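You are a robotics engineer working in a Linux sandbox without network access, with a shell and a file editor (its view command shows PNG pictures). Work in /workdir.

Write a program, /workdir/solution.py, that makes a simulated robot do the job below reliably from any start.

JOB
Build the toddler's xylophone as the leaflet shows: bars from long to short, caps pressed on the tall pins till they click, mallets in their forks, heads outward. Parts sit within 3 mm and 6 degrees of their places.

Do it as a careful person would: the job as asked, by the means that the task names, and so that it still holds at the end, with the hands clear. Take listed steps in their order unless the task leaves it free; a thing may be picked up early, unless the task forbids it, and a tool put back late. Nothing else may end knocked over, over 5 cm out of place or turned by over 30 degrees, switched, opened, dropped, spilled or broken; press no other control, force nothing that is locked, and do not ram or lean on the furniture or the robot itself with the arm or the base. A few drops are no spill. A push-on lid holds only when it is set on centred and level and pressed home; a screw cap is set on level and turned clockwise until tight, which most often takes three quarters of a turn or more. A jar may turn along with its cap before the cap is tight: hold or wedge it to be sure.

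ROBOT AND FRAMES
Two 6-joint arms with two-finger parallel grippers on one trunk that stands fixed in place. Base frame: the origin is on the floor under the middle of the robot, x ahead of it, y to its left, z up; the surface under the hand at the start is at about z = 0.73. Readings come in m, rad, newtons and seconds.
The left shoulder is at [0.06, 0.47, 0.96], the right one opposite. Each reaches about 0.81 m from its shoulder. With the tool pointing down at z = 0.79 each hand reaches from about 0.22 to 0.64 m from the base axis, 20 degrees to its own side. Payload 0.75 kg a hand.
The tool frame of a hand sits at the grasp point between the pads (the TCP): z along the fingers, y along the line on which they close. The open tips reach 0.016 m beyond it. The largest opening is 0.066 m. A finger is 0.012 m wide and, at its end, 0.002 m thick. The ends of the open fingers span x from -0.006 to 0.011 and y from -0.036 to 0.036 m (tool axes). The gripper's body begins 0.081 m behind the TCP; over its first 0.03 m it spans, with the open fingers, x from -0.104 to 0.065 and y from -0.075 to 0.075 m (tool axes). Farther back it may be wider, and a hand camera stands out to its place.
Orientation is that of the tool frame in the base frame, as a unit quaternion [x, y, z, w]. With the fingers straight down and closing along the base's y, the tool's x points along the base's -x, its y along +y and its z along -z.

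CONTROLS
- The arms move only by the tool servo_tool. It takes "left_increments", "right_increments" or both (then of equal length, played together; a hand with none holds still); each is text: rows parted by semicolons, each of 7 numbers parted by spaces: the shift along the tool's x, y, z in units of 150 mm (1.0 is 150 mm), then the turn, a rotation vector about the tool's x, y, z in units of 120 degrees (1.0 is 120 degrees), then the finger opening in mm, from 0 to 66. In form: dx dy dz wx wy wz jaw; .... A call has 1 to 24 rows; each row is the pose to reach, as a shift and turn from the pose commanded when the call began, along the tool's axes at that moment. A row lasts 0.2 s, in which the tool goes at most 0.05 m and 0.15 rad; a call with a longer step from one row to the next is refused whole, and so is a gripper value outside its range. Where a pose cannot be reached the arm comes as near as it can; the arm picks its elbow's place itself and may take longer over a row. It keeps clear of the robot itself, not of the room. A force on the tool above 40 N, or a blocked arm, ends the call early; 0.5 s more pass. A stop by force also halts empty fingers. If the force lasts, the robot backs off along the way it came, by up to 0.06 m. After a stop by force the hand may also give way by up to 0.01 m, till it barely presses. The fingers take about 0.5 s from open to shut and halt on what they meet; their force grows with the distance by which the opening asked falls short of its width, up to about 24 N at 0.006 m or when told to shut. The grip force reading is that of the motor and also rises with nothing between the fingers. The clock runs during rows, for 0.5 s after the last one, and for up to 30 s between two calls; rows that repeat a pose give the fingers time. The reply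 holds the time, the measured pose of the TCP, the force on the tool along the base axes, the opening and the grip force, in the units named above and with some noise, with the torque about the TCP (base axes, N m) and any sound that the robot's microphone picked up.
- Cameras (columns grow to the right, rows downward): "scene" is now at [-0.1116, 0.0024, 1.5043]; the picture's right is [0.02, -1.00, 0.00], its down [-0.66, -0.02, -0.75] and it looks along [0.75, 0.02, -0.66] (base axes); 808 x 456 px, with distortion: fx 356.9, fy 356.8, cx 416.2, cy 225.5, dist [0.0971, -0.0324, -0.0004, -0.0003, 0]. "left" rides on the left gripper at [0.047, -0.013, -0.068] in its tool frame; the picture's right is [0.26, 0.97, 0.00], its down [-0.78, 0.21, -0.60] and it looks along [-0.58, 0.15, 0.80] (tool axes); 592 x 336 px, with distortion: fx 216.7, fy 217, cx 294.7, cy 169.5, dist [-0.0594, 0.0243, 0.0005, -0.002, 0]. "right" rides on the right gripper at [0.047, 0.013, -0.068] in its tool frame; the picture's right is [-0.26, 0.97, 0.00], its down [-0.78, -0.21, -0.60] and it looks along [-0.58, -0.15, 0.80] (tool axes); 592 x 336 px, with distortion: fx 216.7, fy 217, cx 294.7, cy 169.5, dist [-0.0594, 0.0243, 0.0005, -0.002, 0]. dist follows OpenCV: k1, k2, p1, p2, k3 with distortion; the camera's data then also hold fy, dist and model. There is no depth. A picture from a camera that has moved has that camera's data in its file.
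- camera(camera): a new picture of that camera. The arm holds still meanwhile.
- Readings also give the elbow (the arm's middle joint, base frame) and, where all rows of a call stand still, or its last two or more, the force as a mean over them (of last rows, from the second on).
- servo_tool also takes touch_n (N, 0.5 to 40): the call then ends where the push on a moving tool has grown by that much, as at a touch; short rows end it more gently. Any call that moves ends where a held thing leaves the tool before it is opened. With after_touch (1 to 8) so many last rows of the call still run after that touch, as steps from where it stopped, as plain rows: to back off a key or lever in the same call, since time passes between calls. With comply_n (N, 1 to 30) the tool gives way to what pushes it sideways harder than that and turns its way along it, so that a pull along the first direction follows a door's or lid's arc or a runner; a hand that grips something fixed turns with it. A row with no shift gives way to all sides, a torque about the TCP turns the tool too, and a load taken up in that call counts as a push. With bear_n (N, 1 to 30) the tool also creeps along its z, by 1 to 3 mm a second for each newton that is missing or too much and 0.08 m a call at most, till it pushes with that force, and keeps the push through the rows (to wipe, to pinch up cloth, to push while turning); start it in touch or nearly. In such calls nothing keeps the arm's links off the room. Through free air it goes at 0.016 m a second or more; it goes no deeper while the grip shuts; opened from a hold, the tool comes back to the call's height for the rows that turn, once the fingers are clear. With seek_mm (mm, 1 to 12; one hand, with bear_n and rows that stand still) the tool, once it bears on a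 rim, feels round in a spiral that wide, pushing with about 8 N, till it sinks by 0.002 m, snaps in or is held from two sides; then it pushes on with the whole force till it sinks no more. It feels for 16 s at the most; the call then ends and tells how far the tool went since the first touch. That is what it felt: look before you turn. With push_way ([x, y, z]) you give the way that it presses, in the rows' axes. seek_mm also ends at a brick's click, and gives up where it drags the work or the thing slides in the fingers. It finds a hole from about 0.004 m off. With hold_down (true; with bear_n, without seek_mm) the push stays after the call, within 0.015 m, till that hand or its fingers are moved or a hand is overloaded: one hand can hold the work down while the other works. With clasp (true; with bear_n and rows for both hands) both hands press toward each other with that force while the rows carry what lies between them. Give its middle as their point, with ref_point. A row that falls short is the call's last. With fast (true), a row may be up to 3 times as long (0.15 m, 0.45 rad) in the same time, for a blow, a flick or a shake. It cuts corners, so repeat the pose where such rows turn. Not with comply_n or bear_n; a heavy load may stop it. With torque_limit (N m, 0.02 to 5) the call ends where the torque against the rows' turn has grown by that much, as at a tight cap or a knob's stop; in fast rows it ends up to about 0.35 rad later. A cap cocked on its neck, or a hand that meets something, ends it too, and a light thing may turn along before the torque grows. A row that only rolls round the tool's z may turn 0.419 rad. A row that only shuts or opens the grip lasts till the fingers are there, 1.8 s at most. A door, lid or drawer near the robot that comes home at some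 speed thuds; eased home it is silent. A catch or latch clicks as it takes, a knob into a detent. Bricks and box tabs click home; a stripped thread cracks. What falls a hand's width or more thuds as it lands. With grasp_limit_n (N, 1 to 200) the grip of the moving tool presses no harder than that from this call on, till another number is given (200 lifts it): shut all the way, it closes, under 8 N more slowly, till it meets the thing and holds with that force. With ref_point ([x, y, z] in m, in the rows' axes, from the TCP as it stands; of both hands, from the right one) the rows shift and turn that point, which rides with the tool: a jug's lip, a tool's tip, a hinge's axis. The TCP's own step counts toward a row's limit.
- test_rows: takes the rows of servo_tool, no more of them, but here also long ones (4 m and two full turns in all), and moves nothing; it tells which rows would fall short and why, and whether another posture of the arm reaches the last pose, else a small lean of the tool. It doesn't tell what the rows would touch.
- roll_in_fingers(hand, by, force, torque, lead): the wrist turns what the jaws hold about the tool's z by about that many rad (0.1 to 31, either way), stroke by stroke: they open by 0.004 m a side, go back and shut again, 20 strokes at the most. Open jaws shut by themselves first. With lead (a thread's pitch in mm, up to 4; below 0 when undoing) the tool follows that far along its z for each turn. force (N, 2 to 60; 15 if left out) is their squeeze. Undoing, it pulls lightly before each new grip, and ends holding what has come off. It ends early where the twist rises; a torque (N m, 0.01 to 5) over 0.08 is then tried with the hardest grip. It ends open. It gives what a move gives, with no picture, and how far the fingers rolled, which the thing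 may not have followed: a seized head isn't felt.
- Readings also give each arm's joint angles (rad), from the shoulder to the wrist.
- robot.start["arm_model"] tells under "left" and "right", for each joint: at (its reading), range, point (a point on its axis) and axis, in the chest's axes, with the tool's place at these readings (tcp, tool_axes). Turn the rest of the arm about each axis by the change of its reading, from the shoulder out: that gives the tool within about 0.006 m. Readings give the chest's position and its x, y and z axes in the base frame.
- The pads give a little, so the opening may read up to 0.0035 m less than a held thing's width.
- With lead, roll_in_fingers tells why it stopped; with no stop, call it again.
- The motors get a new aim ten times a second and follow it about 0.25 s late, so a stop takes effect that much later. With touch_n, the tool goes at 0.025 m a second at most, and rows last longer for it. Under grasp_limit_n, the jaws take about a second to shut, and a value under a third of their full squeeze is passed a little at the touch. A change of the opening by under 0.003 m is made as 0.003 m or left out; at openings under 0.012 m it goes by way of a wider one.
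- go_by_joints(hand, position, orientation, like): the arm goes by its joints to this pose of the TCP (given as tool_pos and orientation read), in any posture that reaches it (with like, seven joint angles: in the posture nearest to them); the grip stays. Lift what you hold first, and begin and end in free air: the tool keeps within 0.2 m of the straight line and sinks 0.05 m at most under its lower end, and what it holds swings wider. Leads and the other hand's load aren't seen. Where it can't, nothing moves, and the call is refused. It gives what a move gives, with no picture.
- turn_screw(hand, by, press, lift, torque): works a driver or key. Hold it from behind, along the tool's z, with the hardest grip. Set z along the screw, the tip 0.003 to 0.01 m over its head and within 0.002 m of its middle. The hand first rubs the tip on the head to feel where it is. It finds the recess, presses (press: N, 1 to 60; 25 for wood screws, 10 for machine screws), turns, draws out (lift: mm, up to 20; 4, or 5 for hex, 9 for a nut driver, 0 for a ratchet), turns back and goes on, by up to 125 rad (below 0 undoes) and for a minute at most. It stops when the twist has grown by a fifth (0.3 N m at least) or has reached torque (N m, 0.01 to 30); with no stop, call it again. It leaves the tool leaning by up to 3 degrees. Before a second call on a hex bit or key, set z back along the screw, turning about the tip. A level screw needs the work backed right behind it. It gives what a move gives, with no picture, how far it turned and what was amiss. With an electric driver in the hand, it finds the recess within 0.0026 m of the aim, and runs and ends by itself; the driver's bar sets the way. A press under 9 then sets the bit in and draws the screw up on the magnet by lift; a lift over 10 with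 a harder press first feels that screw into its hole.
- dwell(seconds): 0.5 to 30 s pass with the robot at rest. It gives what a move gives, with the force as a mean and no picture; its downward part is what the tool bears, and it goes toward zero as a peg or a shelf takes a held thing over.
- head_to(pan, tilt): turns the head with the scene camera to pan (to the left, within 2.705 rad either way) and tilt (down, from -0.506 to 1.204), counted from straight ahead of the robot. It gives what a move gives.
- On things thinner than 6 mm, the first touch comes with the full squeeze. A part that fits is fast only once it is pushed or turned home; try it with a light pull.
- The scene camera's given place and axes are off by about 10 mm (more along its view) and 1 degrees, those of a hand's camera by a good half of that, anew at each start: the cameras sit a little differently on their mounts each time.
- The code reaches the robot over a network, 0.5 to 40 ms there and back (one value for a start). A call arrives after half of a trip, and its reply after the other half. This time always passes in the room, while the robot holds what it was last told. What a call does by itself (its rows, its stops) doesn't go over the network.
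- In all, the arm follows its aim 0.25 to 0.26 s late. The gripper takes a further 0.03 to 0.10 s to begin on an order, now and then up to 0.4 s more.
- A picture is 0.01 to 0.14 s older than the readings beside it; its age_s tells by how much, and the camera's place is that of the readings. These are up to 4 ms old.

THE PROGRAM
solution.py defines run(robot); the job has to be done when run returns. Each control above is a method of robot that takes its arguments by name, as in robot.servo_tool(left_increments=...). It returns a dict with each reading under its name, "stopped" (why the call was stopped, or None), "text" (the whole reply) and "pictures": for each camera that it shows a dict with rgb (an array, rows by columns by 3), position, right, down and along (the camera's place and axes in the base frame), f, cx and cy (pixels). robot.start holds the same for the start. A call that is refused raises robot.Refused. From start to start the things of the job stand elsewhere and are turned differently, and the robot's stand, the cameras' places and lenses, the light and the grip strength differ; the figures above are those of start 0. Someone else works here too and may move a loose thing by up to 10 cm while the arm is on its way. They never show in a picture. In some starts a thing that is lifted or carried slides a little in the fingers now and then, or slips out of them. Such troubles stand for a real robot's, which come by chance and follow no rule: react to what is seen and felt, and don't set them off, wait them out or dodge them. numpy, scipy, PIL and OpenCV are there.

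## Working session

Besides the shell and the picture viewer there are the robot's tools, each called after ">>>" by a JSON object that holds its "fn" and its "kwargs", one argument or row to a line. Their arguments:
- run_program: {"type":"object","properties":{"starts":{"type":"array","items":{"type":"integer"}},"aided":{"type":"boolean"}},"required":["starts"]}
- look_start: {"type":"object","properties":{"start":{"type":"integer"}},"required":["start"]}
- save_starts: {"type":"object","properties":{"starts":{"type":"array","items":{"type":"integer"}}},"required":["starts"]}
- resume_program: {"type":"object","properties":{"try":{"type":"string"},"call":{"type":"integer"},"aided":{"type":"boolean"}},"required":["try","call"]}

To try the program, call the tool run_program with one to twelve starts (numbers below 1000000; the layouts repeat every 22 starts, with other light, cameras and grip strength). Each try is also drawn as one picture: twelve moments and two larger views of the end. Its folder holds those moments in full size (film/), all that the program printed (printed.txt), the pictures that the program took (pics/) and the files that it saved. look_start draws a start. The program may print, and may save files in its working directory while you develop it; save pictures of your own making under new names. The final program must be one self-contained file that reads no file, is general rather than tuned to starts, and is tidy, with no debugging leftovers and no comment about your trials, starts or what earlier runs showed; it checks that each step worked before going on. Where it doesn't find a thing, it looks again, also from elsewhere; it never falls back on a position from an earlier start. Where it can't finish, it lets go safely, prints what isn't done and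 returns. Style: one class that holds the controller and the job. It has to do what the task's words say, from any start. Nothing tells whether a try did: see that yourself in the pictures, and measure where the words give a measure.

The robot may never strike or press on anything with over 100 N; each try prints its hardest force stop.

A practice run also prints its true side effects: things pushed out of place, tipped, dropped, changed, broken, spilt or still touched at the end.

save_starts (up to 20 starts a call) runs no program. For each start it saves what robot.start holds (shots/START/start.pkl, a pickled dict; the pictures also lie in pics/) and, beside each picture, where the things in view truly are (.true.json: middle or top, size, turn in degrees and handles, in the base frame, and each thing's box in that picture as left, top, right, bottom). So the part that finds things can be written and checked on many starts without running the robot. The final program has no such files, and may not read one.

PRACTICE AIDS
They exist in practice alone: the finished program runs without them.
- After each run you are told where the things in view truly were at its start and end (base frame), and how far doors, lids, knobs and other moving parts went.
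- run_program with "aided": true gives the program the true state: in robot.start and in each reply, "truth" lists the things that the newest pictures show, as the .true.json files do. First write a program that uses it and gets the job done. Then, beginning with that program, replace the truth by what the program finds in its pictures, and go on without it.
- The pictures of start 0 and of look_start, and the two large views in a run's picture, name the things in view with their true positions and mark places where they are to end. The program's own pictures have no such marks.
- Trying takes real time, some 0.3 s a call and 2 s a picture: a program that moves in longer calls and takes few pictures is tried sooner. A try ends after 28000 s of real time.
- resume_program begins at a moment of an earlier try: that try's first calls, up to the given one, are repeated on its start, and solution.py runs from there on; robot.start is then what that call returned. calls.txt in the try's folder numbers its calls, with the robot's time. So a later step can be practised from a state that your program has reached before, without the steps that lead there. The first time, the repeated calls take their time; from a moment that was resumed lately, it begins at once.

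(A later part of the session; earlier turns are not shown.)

```bash
cd /workdir; ls runs/027_start81 | head -20; for d in runs/027*; do echo "$d done $(grep -c ' DONE' $d/o.txt) snaps $(grep -c 'snap' $d/o.txt) pops $(grep -c 'pop' $d/o.txt) thuds $(grep -c thud $d/o.txt) $(tail -1 $d/o.txt)"; grep -h 'SETBACK\|SHOVE\|STOPPED\|EXC' $d/o.txt | cut -c1-150; done
```

```text
calls.txt
d
film
film.png
log.pkl
o.txt
pics
printed.txt
s
solution.py
runs/027_start81 done 18 snaps 8 pops 0 thuds 0 677 1160 real 1270 s, in calls 1175 s
143 254 SETBACK the green bar isn't as it was
359 621 SETBACK the cap isn't as it was
564 970 SETBACK the cap isn't as it was
567 976 SETBACK the cap isn't as it was
runs/027_start82 done 18 snaps 8 pops 0 thuds 0 598 1007 real 1102 s, in calls 1017 s
51 97 STOPPED servo_tool stopped in row 7 (right hand): the held thing left the tool; the commanded pose is now the measured one []
51 97 SETBACK a move was cut short: stopped in row 7 (right hand): the held thing left the tool; the commanded pose is now the measured one
runs/027_start83 done 18 snaps 8 pops 0 thuds 0 723 1217 real 1344 s, in calls 1249 s
67 123 SETBACK the red bar isn't as it was
runs/027_start84 done 18 snaps 8 pops 0 thuds 0 673 1153 real 1246 s, in calls 1162 s
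138 225 SHOVE green bar right [ 533.1 -513.2   -3.     0.4   -0.3  177.8] [ 571.3 -508.    16.8] az -90 tilt 25 xz 0.42 way [-26. -15.   0.] end [ 507
181 303 SHOVE teal bar right [ 715.1 -341.7    5.5   -0.1   -0.2   89.2] [ 706.6 -382.4   24.1] az 30 tilt 35 xz 0.57 way [-30. -52.   0.] end [ 685.1
runs/027_start85 done 18 snaps 8 pops 0 thuds 0 626 1043 real 1127 s, in calls 1052 s
runs/027_start86 done 18 snaps 8 pops 0 thuds 0 609 990 real 1106 s, in calls 1007 s
runs/027_start87 done 18 snaps 8 pops 0 thuds 0 671 1119 real 1214 s, in calls 1116 s
81 149 SHOVE orange bar left [716.3 315.8   3.8  17.8  15.9  96.8] [721.9 380.4  21.8] az 15 tilt 35 xz 0.57 way [-44.6  -5.9  -0. ] end [700.4 312.6 
83 155 SETBACK the orange bar isn't as it was
104 190 SETBACK the fingers don't get down round the orange bar
107 194 SHOVE orange bar left [716.9 313.8   4.7  19.3  16.8  96.4] [727.7 355.2  23.4] az -30 tilt 35 xz 0.57 way [-59.5  -7.6  -0. ] end [680.3 306.
129 237 SETBACK the fingers don't get down round the orange bar
254 434 SETBACK the blue bar isn't as it was
617 1031 SETBACK the fingers don't get down round the mallet
runs/027_start88 done 18 snaps 8 pops 0 thuds 0 685 1158 real 1263 s, in calls 1171 s
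356 595 STOPPED servo_tool None ["left hand out of reach, approached as far as the arm can: row 8 (row 8: the arm would meet the robot's body; short b
356 595 SETBACK a move was cut short: out of reach
491 824 SETBACK the cap isn't as it was
runs/027_start89 done 18 snaps 8 pops 0 thuds 0 700 1171 real 1294 s, in calls 1200 s
runs/027_start90 done 18 snaps 8 pops 0 thuds 0 689 1172 real 1311 s, in calls 1208 s
45 80 SETBACK the red bar isn't as it was
550 938 STOPPED servo_tool stopped in row 22 (left hand): the held thing left the tool; the commanded pose is now the measured one []
550 938 SETBACK a move was cut short: stopped in row 22 (left hand): the held thing left the tool; the commanded pose is now the measured one
runs/027_start91 done 18 snaps 8 pops 0 thuds 0 625 1045 real 1161 s, in calls 1069 s
runs/027_start92 done 18 snaps 8 pops 0 thuds 0 636 1049 real 1166 s, in calls 1073 s
```

View /workdir/runs/027_start90/film.png

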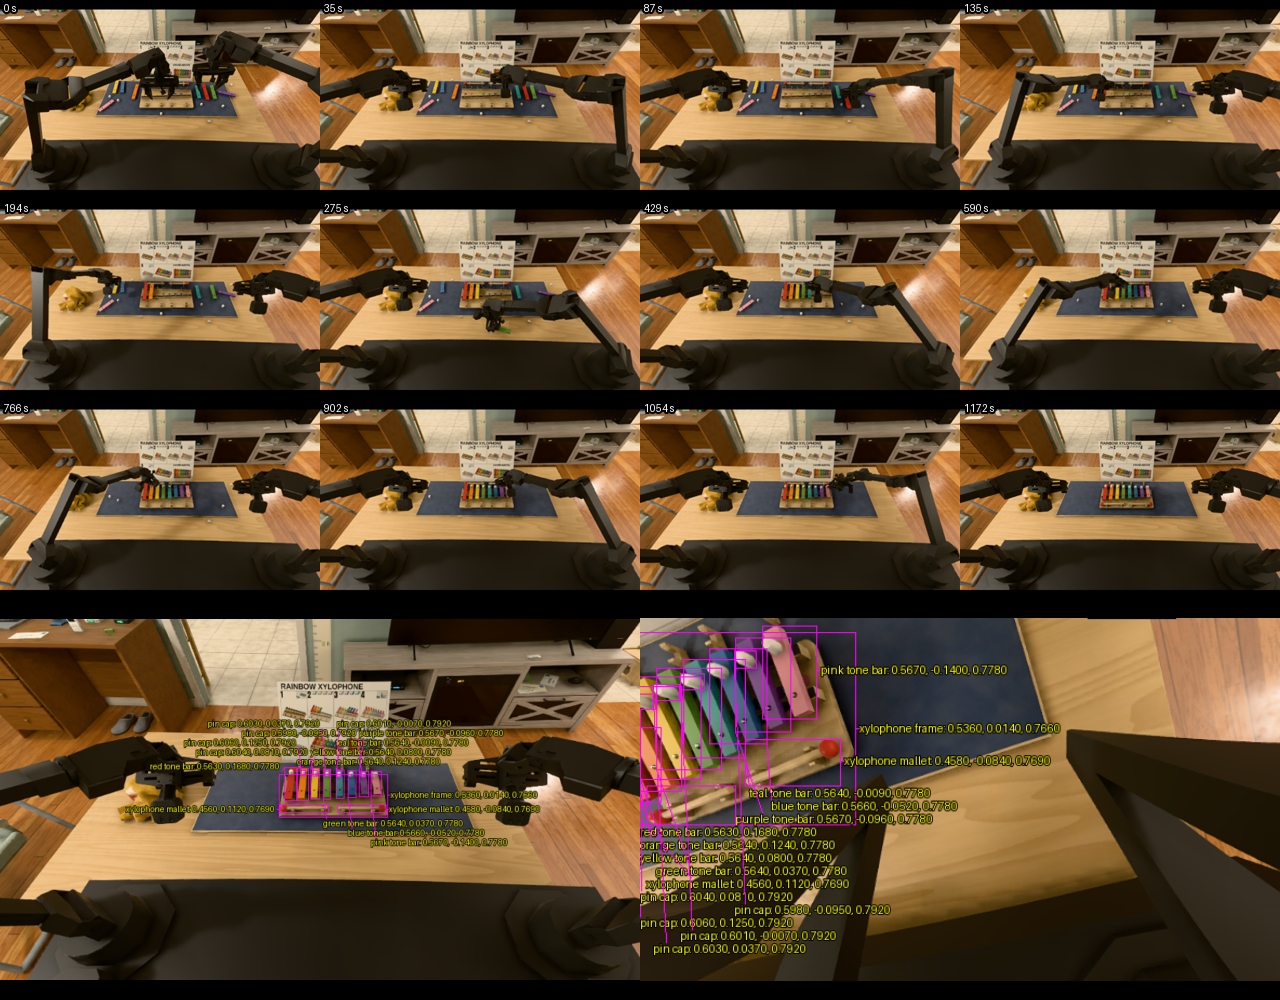

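```bash
cd /workdir; cat dev/ev.sh; awk '$1>=76 && $1<=140' runs/027_start87/o.txt | cut -c1-190 | grep -v '  frame'; echo ....; awk '$1>=608 && $1<=632' runs/027_start87/o.txt | cut -c1-190| grep -v '  frame'; echo; awk '$1>=345 && $1<=365' runs/027_start88/o.txt | cut -c1-420 | grep -v '  frame'
```

```text
#!/bin/bash
# ev.sh run start from to [n]
awk -v b=$3 -v c=$4 '$1>=b && $1<=c' runs/$1_start$2/o.txt | grep "SETBACK\|FAILED\|EXC\|pop\|SHOVE\|DIG\|DUG\|found\|DONE" | sed 's/a move was cut short: stopped in row//; s/  */ /g' | cut -c1-${6:-125} | awk '{k=$0; sub(/^[0-9]+ [0-9]+ /,"",k); if(k!=p)print; p=k}' | head -${5:-30}
79 147   verify red bar [0.2 0.  0.3 0.2 0.7 0.6] 0.80 118
79 147 DONE the red bar
81 149   check orange bar [716.3 315.8   3.8  17.8  15.9  96.8] d [2.1 0.1 1.1] 0.94 132
81 149 SHOVE orange bar left [716.3 315.8   3.8  17.8  15.9  96.8] [721.9 380.4  21.8] az 15 tilt 35 xz 0.57 way [-44.6  -5.9  -0. ] end [700.4 312.6   5.5   0.    0.  114. ]
83 155   check orange bar None
83 155 SETBACK the orange bar isn't as it was
88 161 found orange bar [716.4 316.2   4.9  18.   15.2  96.8] 0.93 124
88 161 route orange bar left final cost 7.94 [710.7 351.1  14.1] az -58 tilt 42 xz 0.67 lee 0.01
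91 168   check orange bar [717.5 313.9   5.1  18.2  15.7  96.5] d [ 1.2 -2.3  0.1] 0.98 158
95 174   check orange bar [718.3 313.    5.1  18.3  16.2  96.3] d [ 0.8 -1.   0.1] 0.92 147
101 186   check orange bar [718.7 313.3   5.1  18.5  16.3  96.3] d [ 0.5  0.3 -0.1] 0.93 151
104 190 SETBACK the fingers don't get down round the orange bar
107 194   check orange bar [716.9 313.8   4.7  19.3  16.8  96.4] d [-1.8  0.5 -0.4] 0.95 145
107 194 SHOVE orange bar left [716.9 313.8   4.7  19.3  16.8  96.4] [727.7 355.2  23.4] az -30 tilt 35 xz 0.57 way [-59.5  -7.6  -0. ] end [680.3 306.6   5.5   0.    0.  117.7]
109 199   check orange bar [716.8 314.    4.9  18.6  15.7  96.6] d [-0.1  0.2  0.2] 0.83 71
120 225 found orange bar [677.8 308.6   7.8   0.1  -0.1  94.7] 0.92 141
120 225 route orange bar left final cost 6.94 [676.3 314.4  18.1] az -73 tilt 35 xz 0.57 lee 0.02
122 227   check orange bar [679.2 307.    6.7   0.1  -0.   94.7] d [ 1.4 -1.6 -1.1] 0.96 129
126 233   check orange bar [679.7 306.4   6.3  -0.5  -0.8  94.5] d [ 0.5 -0.6 -0.5] 1.00 164
129 237 SETBACK the fingers don't get down round the orange bar
130 239 route orange bar left final cost 6.42 [677.7 301.7  16.5] az -56 tilt 35 xz 0.57 lee 0.15
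132 240   check orange bar [678.2 307.4   6.7  -0.4  -0.7  94.6] d [-1.5  1.   0.5] 0.98 132
136 246   check orange bar [678.2 306.9   6.2  -1.   -1.1  94.6] d [-0.  -0.5 -0.5] 1.00 134
138 250   gripped w 23.0 short 0.2 [ 0.5 -0.   0.1]
139 251 route orange bar left final cost 0.01 [548.6  82.1  49.9] az 1 tilt 35 xz 0.57 lee 0.28
....
609 1020   check mallet [668.3 137.9  19.4  -0.1   0.1  90.7] d [-0.1 -2.4  4.2] 0.99 133
612 1024   check mallet [668.6 136.9  19.1  -0.4   0.4  90.6] d [ 0.3 -1.1 -0.3] 0.97 125
614 1026   check mallet [668.9 136.9  19.3  -0.4   0.4  90.6] d [0.3 0.  0.2] 0.98 130
617 1031 SETBACK the fingers don't get down round the mallet
618 1032 route mallet left final cost 2.98 [666.4 145.7  24.1] az -54 tilt 47 xz 0.43 lee 0.10
620 1034   check mallet [668.  137.3  19.6  -0.5   0.5  90.7] d [-0.9  0.4  0.3] 0.94 99
624 1040   check mallet [667.9 136.6  19.2  -0.6   0.6  90.6] d [-0.1 -0.7 -0.4] 0.88 79
628 1045   gripped w 24.0 short 1.4 [-0.2 -0.   1.4]
629 1047 route mallet left final cost 0.83 [433.9 142.7  33.9] az -79 tilt 36 xz 0.56 lee 0.18
631 1049   held d [-1.9 -0.2  7. ] [0.1 1.7 0.2] 0.72 51

348 582   verify pink bar [0.9 0.  0.1 0.9 0.  0.1] 1.00 119
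348 582 DONE the pink bar
348 582 REVIEW
351 586   verify red bar [0.3 0.6 0.9 0.3 0.4 1.3] 1.00 153
351 586   verify orange bar [0.4 0.4 0.  0.4 0.5 0.4] 0.98 145
351 586   verify yellow bar [0.1 0.4 0.3 0.1 0.2 0.7] 1.00 138
351 586   verify green bar [0.  0.4 0.4 0.  0.3 0.1] 1.00 116
354 591   verify teal bar [1.  0.1 0.6 1.  0.  0.7] 0.99 129
354 591   verify blue bar [0.9 0.4 0.2 0.9 0.3 0.4] 1.00 112
354 591   verify purple bar [0.2 0.7 0.1 0.2 1.1 0.2] 1.00 81
354 591   verify pink bar [1.1 0.  0.1 1.1 0.  0. ] 1.00 71
354 591 undone []
354 591 route cap left final cost 3.61 [359.3  84.4   8.8] az -0 tilt 40 xz 0.64 lee 0.44
356 595 STOPPED servo_tool None ["left hand out of reach, approached as far as the arm can: row 8 (row 8: the arm would meet the robot's body; short by 0.006 m and 0.0 rad)"]
356 595 SETBACK a move was cut short: out of reach
357 597 route cap left rest [ 280.    0.   -2.   -0.    0. -150.] cost 3.62 [361.7  84.4  11.5] az -0 tilt 25 xz 0.42 lee 0.39
360 600   check cap [368.4  81.4  -2.    0.   -0.    3. ] d [-2.7 -3.  -0. ] 0.83 48
364 607   check cap [367.7  81.6  -1.1   0.2   0.    3. ] d [-0.7  0.2  0.9] 1.00 58
```

```bash
cd /workdir; awk '$1>=355 && $1<=366' runs/027_start81/o.txt | cut -c1-190 | grep -v '  frame'; echo ...; awk '$1>=560 && $1<=576' runs/027_start81/o.txt | cut -c1-190 | grep -v '  frame'; echo ...; awk '$1>=138 && $1<=150' runs/027_start81/o.txt | cut -c1-190 | grep -v '  frame'; echo ...;  awk '$1>=487 && $1<=498' runs/027_start88/o.txt | cut -c1-190 | grep -v '  frame'; echo ...;  awk '$1>=548 && $1<=575' runs/027_start90/o.txt | cut -c1-190 | grep -v '  frame'
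```

```text
356 616   verify cap [0.2 0.5 0.8] 1.00 58
356 616 DONE the green bar's cap
356 616 route cap right final cost 1.52 [ 362.3 -254.3    8.8] az -30 tilt 40 xz 0.64 lee 0.55
359 621   check cap [ 371.7 -262.    -1.   119.6   15.1 -119.7] d [-0.8 -1.9  1. ] 1.00 35
359 621 SETBACK the cap isn't as it was
360 622 route cap right rest [ 500.  -260.     8.    46.7  -80.9   46.7] cost 2.90 [ 366.7 -263.3   12.1] az 14 tilt 5 xz 0.09 lee 0.28
362 625   check cap [ 371.6 -262.1   -1.   119.    15.8 -119.3] d [-0.1 -0.   0. ] 0.79 46
366 632   check cap [ 371.9 -261.7   -1.5  118.6   15.8 -119.7] d [ 0.3  0.3 -0.5] 0.84 49
...
560 960   verify cap [0.2 0.6 1.3] 1.00 58
560 960 DONE the red bar's cap
560 960 route cap right rest [ 420.  -260.     8.    46.7   80.9  -46.7] cost 2.87 [ 607.4 -470.3   19.4] az 75 tilt 45 xz -0.71 lee 0.21
564 970   check cap [ 613.8 -464.    -2.     0.     0.     0. ] d [ 4.7 -0.2 -9. ] 0.84 49
564 970 SETBACK the cap isn't as it was
565 972 route cap right final cost 2.19 [ 613.8 -474.2   10.7] az 90 tilt 30 xz 0.50 lee 0.13
567 976   check cap [ 612.4 -467.3   -2.    -4.7  179.9    0.1] d [-1.4 -3.3  0. ] 1.00 44
567 976 SETBACK the cap isn't as it was
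568 977 route cap right rest [ 420.  -340.     8.   -80.2   61.5   80.2] cost 5.04 [ 611.  -473.8   13.4] az 78 tilt 45 xz -0.71 lee 0.16
570 982   check cap [ 612.9 -465.5   -2.    -9.4  179.7    0. ] d [0.5 1.8 0. ] 0.84 49
575 991   check cap [ 612.3 -466.4   -1.1   -9.4  179.7   -0.1] d [-0.6 -0.9  0.9] 0.88 51
...
140 244 route green bar left final cost 0.33 [340.6  64.9   5.8] az -90 tilt 40 xz 0.64 lee 0.23
143 254   check green bar None
143 254 SETBACK the green bar isn't as it was
148 266 found green bar [284.2 137.5  -5.4   0.   -0.   90.8] 0.93 85
148 266 route green bar left final cost 0.32 [284.3 131.5   6.7] az 91 tilt 35 xz 0.57 lee 0.30
150 269   check green bar [284.6 138.2  -3.8  -0.1  -0.1  91. ] d [ 0.4  0.7 -0.3] 0.92 143
...
488 817   verify cap [0.1 0.  0.5] 1.00 58
488 817 DONE the blue bar's cap
488 817 route cap left rest [340.  260.   -1.   35.2 -84.9  35.2] cost 2.40 [403.3 217.9  19.3] az 146 tilt 20 xz 0.34 lee 0.40
491 824   check cap [392.1 223.3   7.   -0.1   0.    0. ] d [-4.2  0.8 -1. ] 1.00 58
491 824 SETBACK the cap isn't as it was
491 824 route cap left final cost 0.12 [389.5 213.5  16.7] az 75 tilt 30 xz 0.50 lee 0.43
493 826   check cap [392.8 224.2   7.   -0.1   0.1  -0. ] d [0.6 0.9 0. ] 1.00 58
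498 835   check cap [392.4 223.7   9.1  -0.2   0.3  -0. ] d [-0.4 -0.6  2.1] 1.00 58
...
548 932   gripped w 14.6 short -2.2 [0.7 0.  3.1]
549 933 route cap left final cost 1.89 [602.3 171.1  60.9] az 1 tilt 25 xz 0.42 lee 0.30
550 938 STOPPED servo_tool stopped in row 22 (left hand): the held thing left the tool; the commanded pose is now the measured one []
550 938 SETBACK a move was cut short: stopped in row 22 (left hand): the held thing left the tool; the commanded pose is now the measured one
555 944 found cap [599.3 245.4   7.   -0.   -0.   -0. ] 0.98 57
555 944 route cap left final cost 0.06 [594.6 253.5  17.5] az -60 tilt 25 xz 0.42 lee 0.34
558 950   check cap [599.7 245.7   7.   -0.1   0.   -0. ] d [0.4 0.3 0. ] 0.88 51
561 954   check cap [599.9 245.2   8.8   0.1  -0.2  -0. ] d [ 0.2 -0.4  1.8] 0.93 54
563 957   gripped w 14.8 short -1.4 [-1.1  0.   1.5]
564 959 route cap left final cost 1.12 [604.4 179.7  61.6] az -59 tilt 25 xz 0.42 lee 0.31
566 961   held d [-0.5 -0.2  2. ] [-0.1  1.9 -0. ] 0.77 47
573 975   held d [ 0.4  0.  -0.7] [0.2 0.4 0.1] 0.80 47
573 975   lined [ 1.  -0.3 13.3] 0.7
```

```bash
cd /workdir; cp -r src src_v27; python3 -c "import pyflakes" ; python3 -c "import black"; python3 -c "import pycodestyle"; for w in 100 110 120 130 140; do echo $w $(grep -v 'self.note' dev/main.py | awk -v w=$w 'length>w' | wc -l); done; grep -n 'note' dev/main.py | cut -c1-120; cat dev/sub.py
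```

```text
100 258
110 142
120 59
130 10
140 2
1124:            self.note("press", force, self.reading[hand + "_contact_force"], sunk * 1000)
1201:        self.note("frame", view, fit)
1204:    def note(self, *what):
1378:                    self.note("found", wanted[-1], fit)
1619:        self.note("check", view, part, fit, before)
1633:        self.note("check", view, part, fit, part.T)
1658:        self.note("shove", part, hand, tool, way, end)
1687:        self.note("route", part, route, T @ grip)
1707:        self.note("gripped", hand, part, short, off)
1759:        self.note("held", own, part, fit)
1797:            self.note("lined", miss, lean)
1821:        self.note("lined", miss, lean)
1833:            self.note("entered", miss * 1000)
1849:            self.note("lined", miss, lean)
1861:            self.note("route", part, route, route.T @ inv(part.in_hand))
1903:        self.note("verify", view, part, fit, misses)
def sub(f,a,b,n=1):
    f={'A':'src/a_geometry.py','B':'src/b_models.py','C':'src/c_vision.py','D':'src/d_control.py','E':'src/e_survey.py','F':'src/f_plan.py','G':'src/g_job.py','H':'src/h_run.py'}.get(f,f)
    f='/workdir/'+f; s=open(f).read(); assert s.count(a)>=1,(f,a); assert n==0 or s.count(a)==1,('many',f,a); open(f,'w').write(s.replace(a,b))
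def between(f,a,b,new):
    f={'A':'src/a_geometry.py','B':'src/b_models.py','C':'src/c_vision.py','D':'src/d_control.py','E':'src/e_survey.py','F':'src/f_plan.py','G':'src/g_job.py','H':'src/h_run.py'}.get(f,f)
    f='/workdir/'+f; s=open(f).read(); i=s.index(a); j=s.index(b,i+1) if b else len(s); open(f,'w').write(s[:i]+new+s[j:])Traceback (most recent call last):
  File "<string>", line 1, in <module>
    import pyflakes
ModuleNotFoundError: No module named 'pyflakes'
Traceback (most recent call last):
  File "<string>", line 1, in <module>
    import black
ModuleNotFoundError: No module named 'black'
Traceback (most recent call last):
  File "<string>", line 1, in <module>
    import pycodestyle
ModuleNotFoundError: No module named 'pycodestyle'
```

```bash
cd /workdir; grep -n '' src/*.py | grep -v 'self.note' | awk -F: '{l=$0; sub(/^[^:]*:[^:]*:/,"",l); if(length(l)>120) print substr($1,5,1) ":" $2 ":" l}'
```

```text
b:43:    return box(mat.T @ pose(about(EY, 15 * DEG), [mat.half[0] + 5 * MM, 0, 0]) @ shift(0.03, 0, 0.13), [0.03, 0.19, 0.14])
b:230:    handle = turned_outline(eye @ lying, ((HANDLE_RADIUS, HEAD_RADIUS + 2 * MM), (HANDLE_RADIUS, HANDLE_LENGTH)), 20, 2.5 * MM)
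b:251:    """Grips near the middle, at the very ends for a bar that lies close beside another, and for one that stands on its edge."""
b:288:    part = SimpleNamespace(kind=kind, index=index, name=kind, T=None, seat=None, in_hand=None, failures=0, shoves=0, snags=0)
b:302:        part.rests = np.concatenate([[shift(z=CAP_HEIGHT / 2)], pose(about(EZ, yaws) @ about(EY, 90 * DEG), EZ * CAP_RADIUS)])
b:346:        return SimpleNamespace(kind=kind, index=index, name=name, seat=seat, part=None, meant=None, clicked=False, done=False)
b:352:    mallets = [place("mallet", None, f"the {hand} mallet", flat(FORK_X, side * HEAD_Y, PLATE_TOP + FORK_SEAT, side * np.pi / 2))
c:190:                                      long=max(sides) * MM, wide=min(sides) * MM, area=cv2.contourArea(points) * MM ** 2)
c:196:    colour = colour_at(view, apply(T, facing + grid(np.linspace(-0.45, 0.45, 24) * BAR_LENGTH[index], (-5 * MM, 5 * MM), [0])))
c:211:            if 0.04 < patch.long < full + 0.025 and 0.009 < patch.wide < 0.045 and patch.area > 0.6 * patch.long * patch.wide:
c:221:            around = flat(*top - rise / 2 * EZ, patch.heading) @ pose(about(EZ, moves[:, 2]) @ about(EX, roll), moves * [1, 1, 0])
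c:241:            if 9 * MM < patch.wide < 24 * MM and patch.long < 40 * MM and all(length(patch.middle - other) > 0.012 for other in taken):
c:248:    """Looks at the end of a cap that faces the camera: is its middle darker than all of its rim? None if it can't be seen."""
c:269:    pixels = np.argwhere(((inward > np.maximum(4, ndimage.maximum_filter(inward, 7) - 1.5)) * view.free)[::2, ::2])[:, ::-1] * 2
c:283:                scores = (np.where(sample(wood, spots[:, ::3], cv2.INTER_LINEAR) > 0.5, contrast, -20) * in_sight(view, spots[:, ::3])).mean(1)
c:290:            yield best_placements([view], mallet_outline, T @ pose(about(EZ, moves[:, 2]), moves * [1, 1, 0]), blur=1.3)[0]
c:319:        layers.append(np.ma.array(sample(view.image, pixels, cv2.INTER_LINEAR), mask=np.repeat(~seen[..., None], 3, -1)))
c:327:    return box(flat(*middle, (low + high) / 2, (angle - 90 * quarters) * DEG), np.r_[np.roll(sides, quarters), high - low] / 2)
d:6:FRAME_LOOKOUTS = ((0, 36, 0.50, 0.08, 0.20), (0, 36, 0.53, 0.07, 0.12), (-5, 50, 0.45, 0.10, 0.14), (-15, 15, 0.50, 0.14, 0.15))
d:22:    ARM_DOUBT = np.r_[np.array([2, 2, 2, 3.5, 3.5, 3.5]) * DEG, np.array([2, 2, 6]) * MM, [0.5 * MM] * 3, [0.3 * DEG] * 3]
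d:51:        read = pose(Rotation.from_quat(self.reading[hand + "_orientation"]).as_matrix(), self.reading[hand + "_tool_pos"])
d:131:        rows = np.vstack([np.linspace(a, b, 2 + int(stride(forward(hand, np.array([a, b])))[0] / 2.4))[1:] for a, b in zip(rows, rows[1:])])
d:153:                      orientation=Rotation.from_matrix(T[:3, :3]).as_quat().tolist(), like=np.insert(like, 2, 0).tolist())
d:186:        pieces = np.concatenate([finger_pieces(max(self.jaw[hand], self.reading[hand + "_grip_width"])), body_pieces(hand)])
d:228:            if length(miss[:, :2]).max() < tolerance * (1 + 0.15 * attempt) and abs(miss[:, 2]).max() < 3 * MM + tolerance:
d:239:        """Lowers a point of the tool to a height, or a little way against what stops it. Returns how far it is short."""
e:56:        labels, count = ndimage.label(ndimage.binary_opening(ndimage.binary_closing(odd, iterations=2), np.ones((10, 10))))
e:70:                          if other is not part and other.name == part.name and self.where(other) is not None]).reshape(-1, 3)
e:83:        ways = [shift(z=floor) @ way for way in lying for floor in {self.floor(spot + k * 12 * MM * outward) for k in (-1, 1)}]
e:97:                ways += [way for way in on_top if (abs((inv(self.where(bar)) @ way)[:3, 3]) < bar.boxes[0].half + 3 * MM)[:2].all()]
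e:128:            fit = fit_outline([view], part.outline, T, spread_in(T, (8, 8, rise), (tilt, tilt, 10)), reaches, boxes=boxes)
e:142:                      if other.merit > max(0.72, fit.merit + 0.1) and abs(gap(other, self.floor_boxes() + self.obstacles(part))) < 7 * MM]
e:152:            nearest = min(self.ways_to_lie(part, fit.T, eye), key=lambda T: length((abs(T[2, 2]) - abs(fit.T[2, 2]), T[2, 3] - fit.T[2, 3])))
e:161:            others = [other for other in self.parts if self.where(other) is not None and {part.kind, other.kind} != {"cap", "bar"}]
e:162:            return (0.1 < T[0, 3] < 0.85 and abs(T[1, 3]) < 0.66 and not shadowed(T[None, :3, 3], eye, [leaflet_box(self.mat)])[0]
e:169:                    for view in views for T in guesses_for(view, wanted[0], self.floor) if vacant(wanted[0], T, view.T[:3, 3])]
e:172:                if wanted and plain and vacant(wanted[-1], fit.T, fit.eye) and not self.taken(wanted[-1], fit.T, fit.eye):
e:188:        spots = [] if near is None else [near[:2] + step for step in ((0, 0), (-0.07, 0.06), (0.03, -0.08), (-0.09, -0.06), (0.04, 0.09))]
e:215:                    self.furniture += moved(flat(*part.T[:2, 3], 0, heading(part.T) + np.pi / 2), fork_boxes(0, HEAD_Y - y, 0))
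f:5:        """What these poses of the tool cost: more as joints come near their ends, and where things went wrong before."""
f:7:        costs = 2 * lack(leeway(self.joints_for(hand, tools)), 0.25) + 0.5 * (tools[:, 2, 0] < 0) + (tilt / DEG - 30) ** 2 / 2000
f:14:        """What these poses of the tool cost for holding the part at T: more as the hand comes near the boxes, if any."""
f:20:                costs[chosen] += 2 * lack(clearances(finger_pieces(width + JAW_SPARE), tools[chosen], boxes, 4 * MM) - MM, 3 * MM)
f:116:        """The ways to move a loose part with the shut fingertips: the spot that they touch, their way, and their run-ups.
f:123:        sides = [] if part.kind == "cap" else [body.half[:2].argmin()] if part.kind == "bar" and part.T[2, 2] < 0.7 else (0, 1)
f:131:                yield part.T[:3, 3] + (radius - 5 * MM) * EZ - radius * inward, far * inward, (0.005, 0.01, 0.016, 0.026)
f:155:                costs[chosen] += (self.pose_costs(hand, there) / 2 + lack(clearances(fingers, there, boxes, 4 * MM), 3 * MM)
f:161:        now, then = (min(length((there[:3, 3] - shoulder)[:2]) for shoulder in SHOULDER.values()) for there in (part.T, T))
f:165:        """The push after which a part is best taken: cost, hand, the tool's first pose, its way and the part's last pose."""
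g:10:        moves = grid(np.linspace(-slack, slack, 15), np.linspace(-slack, slack, 15), (-3 * MM, 0, 3 * MM), (0, -3 * DEG, 3 * DEG))
g:25:        """Takes a last look at a part right under the fingers. If their shadow dims its edges, its pose stays as it was."""
g:27:        fit = fit_outline([view], part.outline, part.T, spread_in(part.T, (2, 2, 0.8), (0.7, 0.7, 2)), (4, 3, 2, 1.5, 1.5),
g:136:            return max((fit_outline([view], part.outline, part.gripped, covariance, (1.5, 1.5, 1.5), start) for start in starts),
g:296:        fit = fit_outline([view], part.outline, T, spread_in(T, (2, 2, 1), (0.7, 0.7, 2)), (5, 3, 2, 1.5, 1.5), boxes=self.blockers(part))
h:5:        return [part for part in self.parts if part.kind == place.kind and part.index in (None, place.index) and part.seat is None]
h:14:        rank = sum(other.kind == place.kind and not other.part and other.seat[1, 3] > place.seat[1, 3] for other in self.places)
h:16:            entry[1].snags > 4, entry[1] is not place.meant, not self.on_frame(entry[1].T[:3, 3]), abs(entry[0] - rank)))[1]
h:46:            gaps = [abs(self.where(bar.part)[1, 3] - y) if bar.done and not self.capped(bar) else np.inf for bar in bars]
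h:115:        """Takes steps till the work is finished. Each starts from what the last one left, and is told which hand is full."""
```

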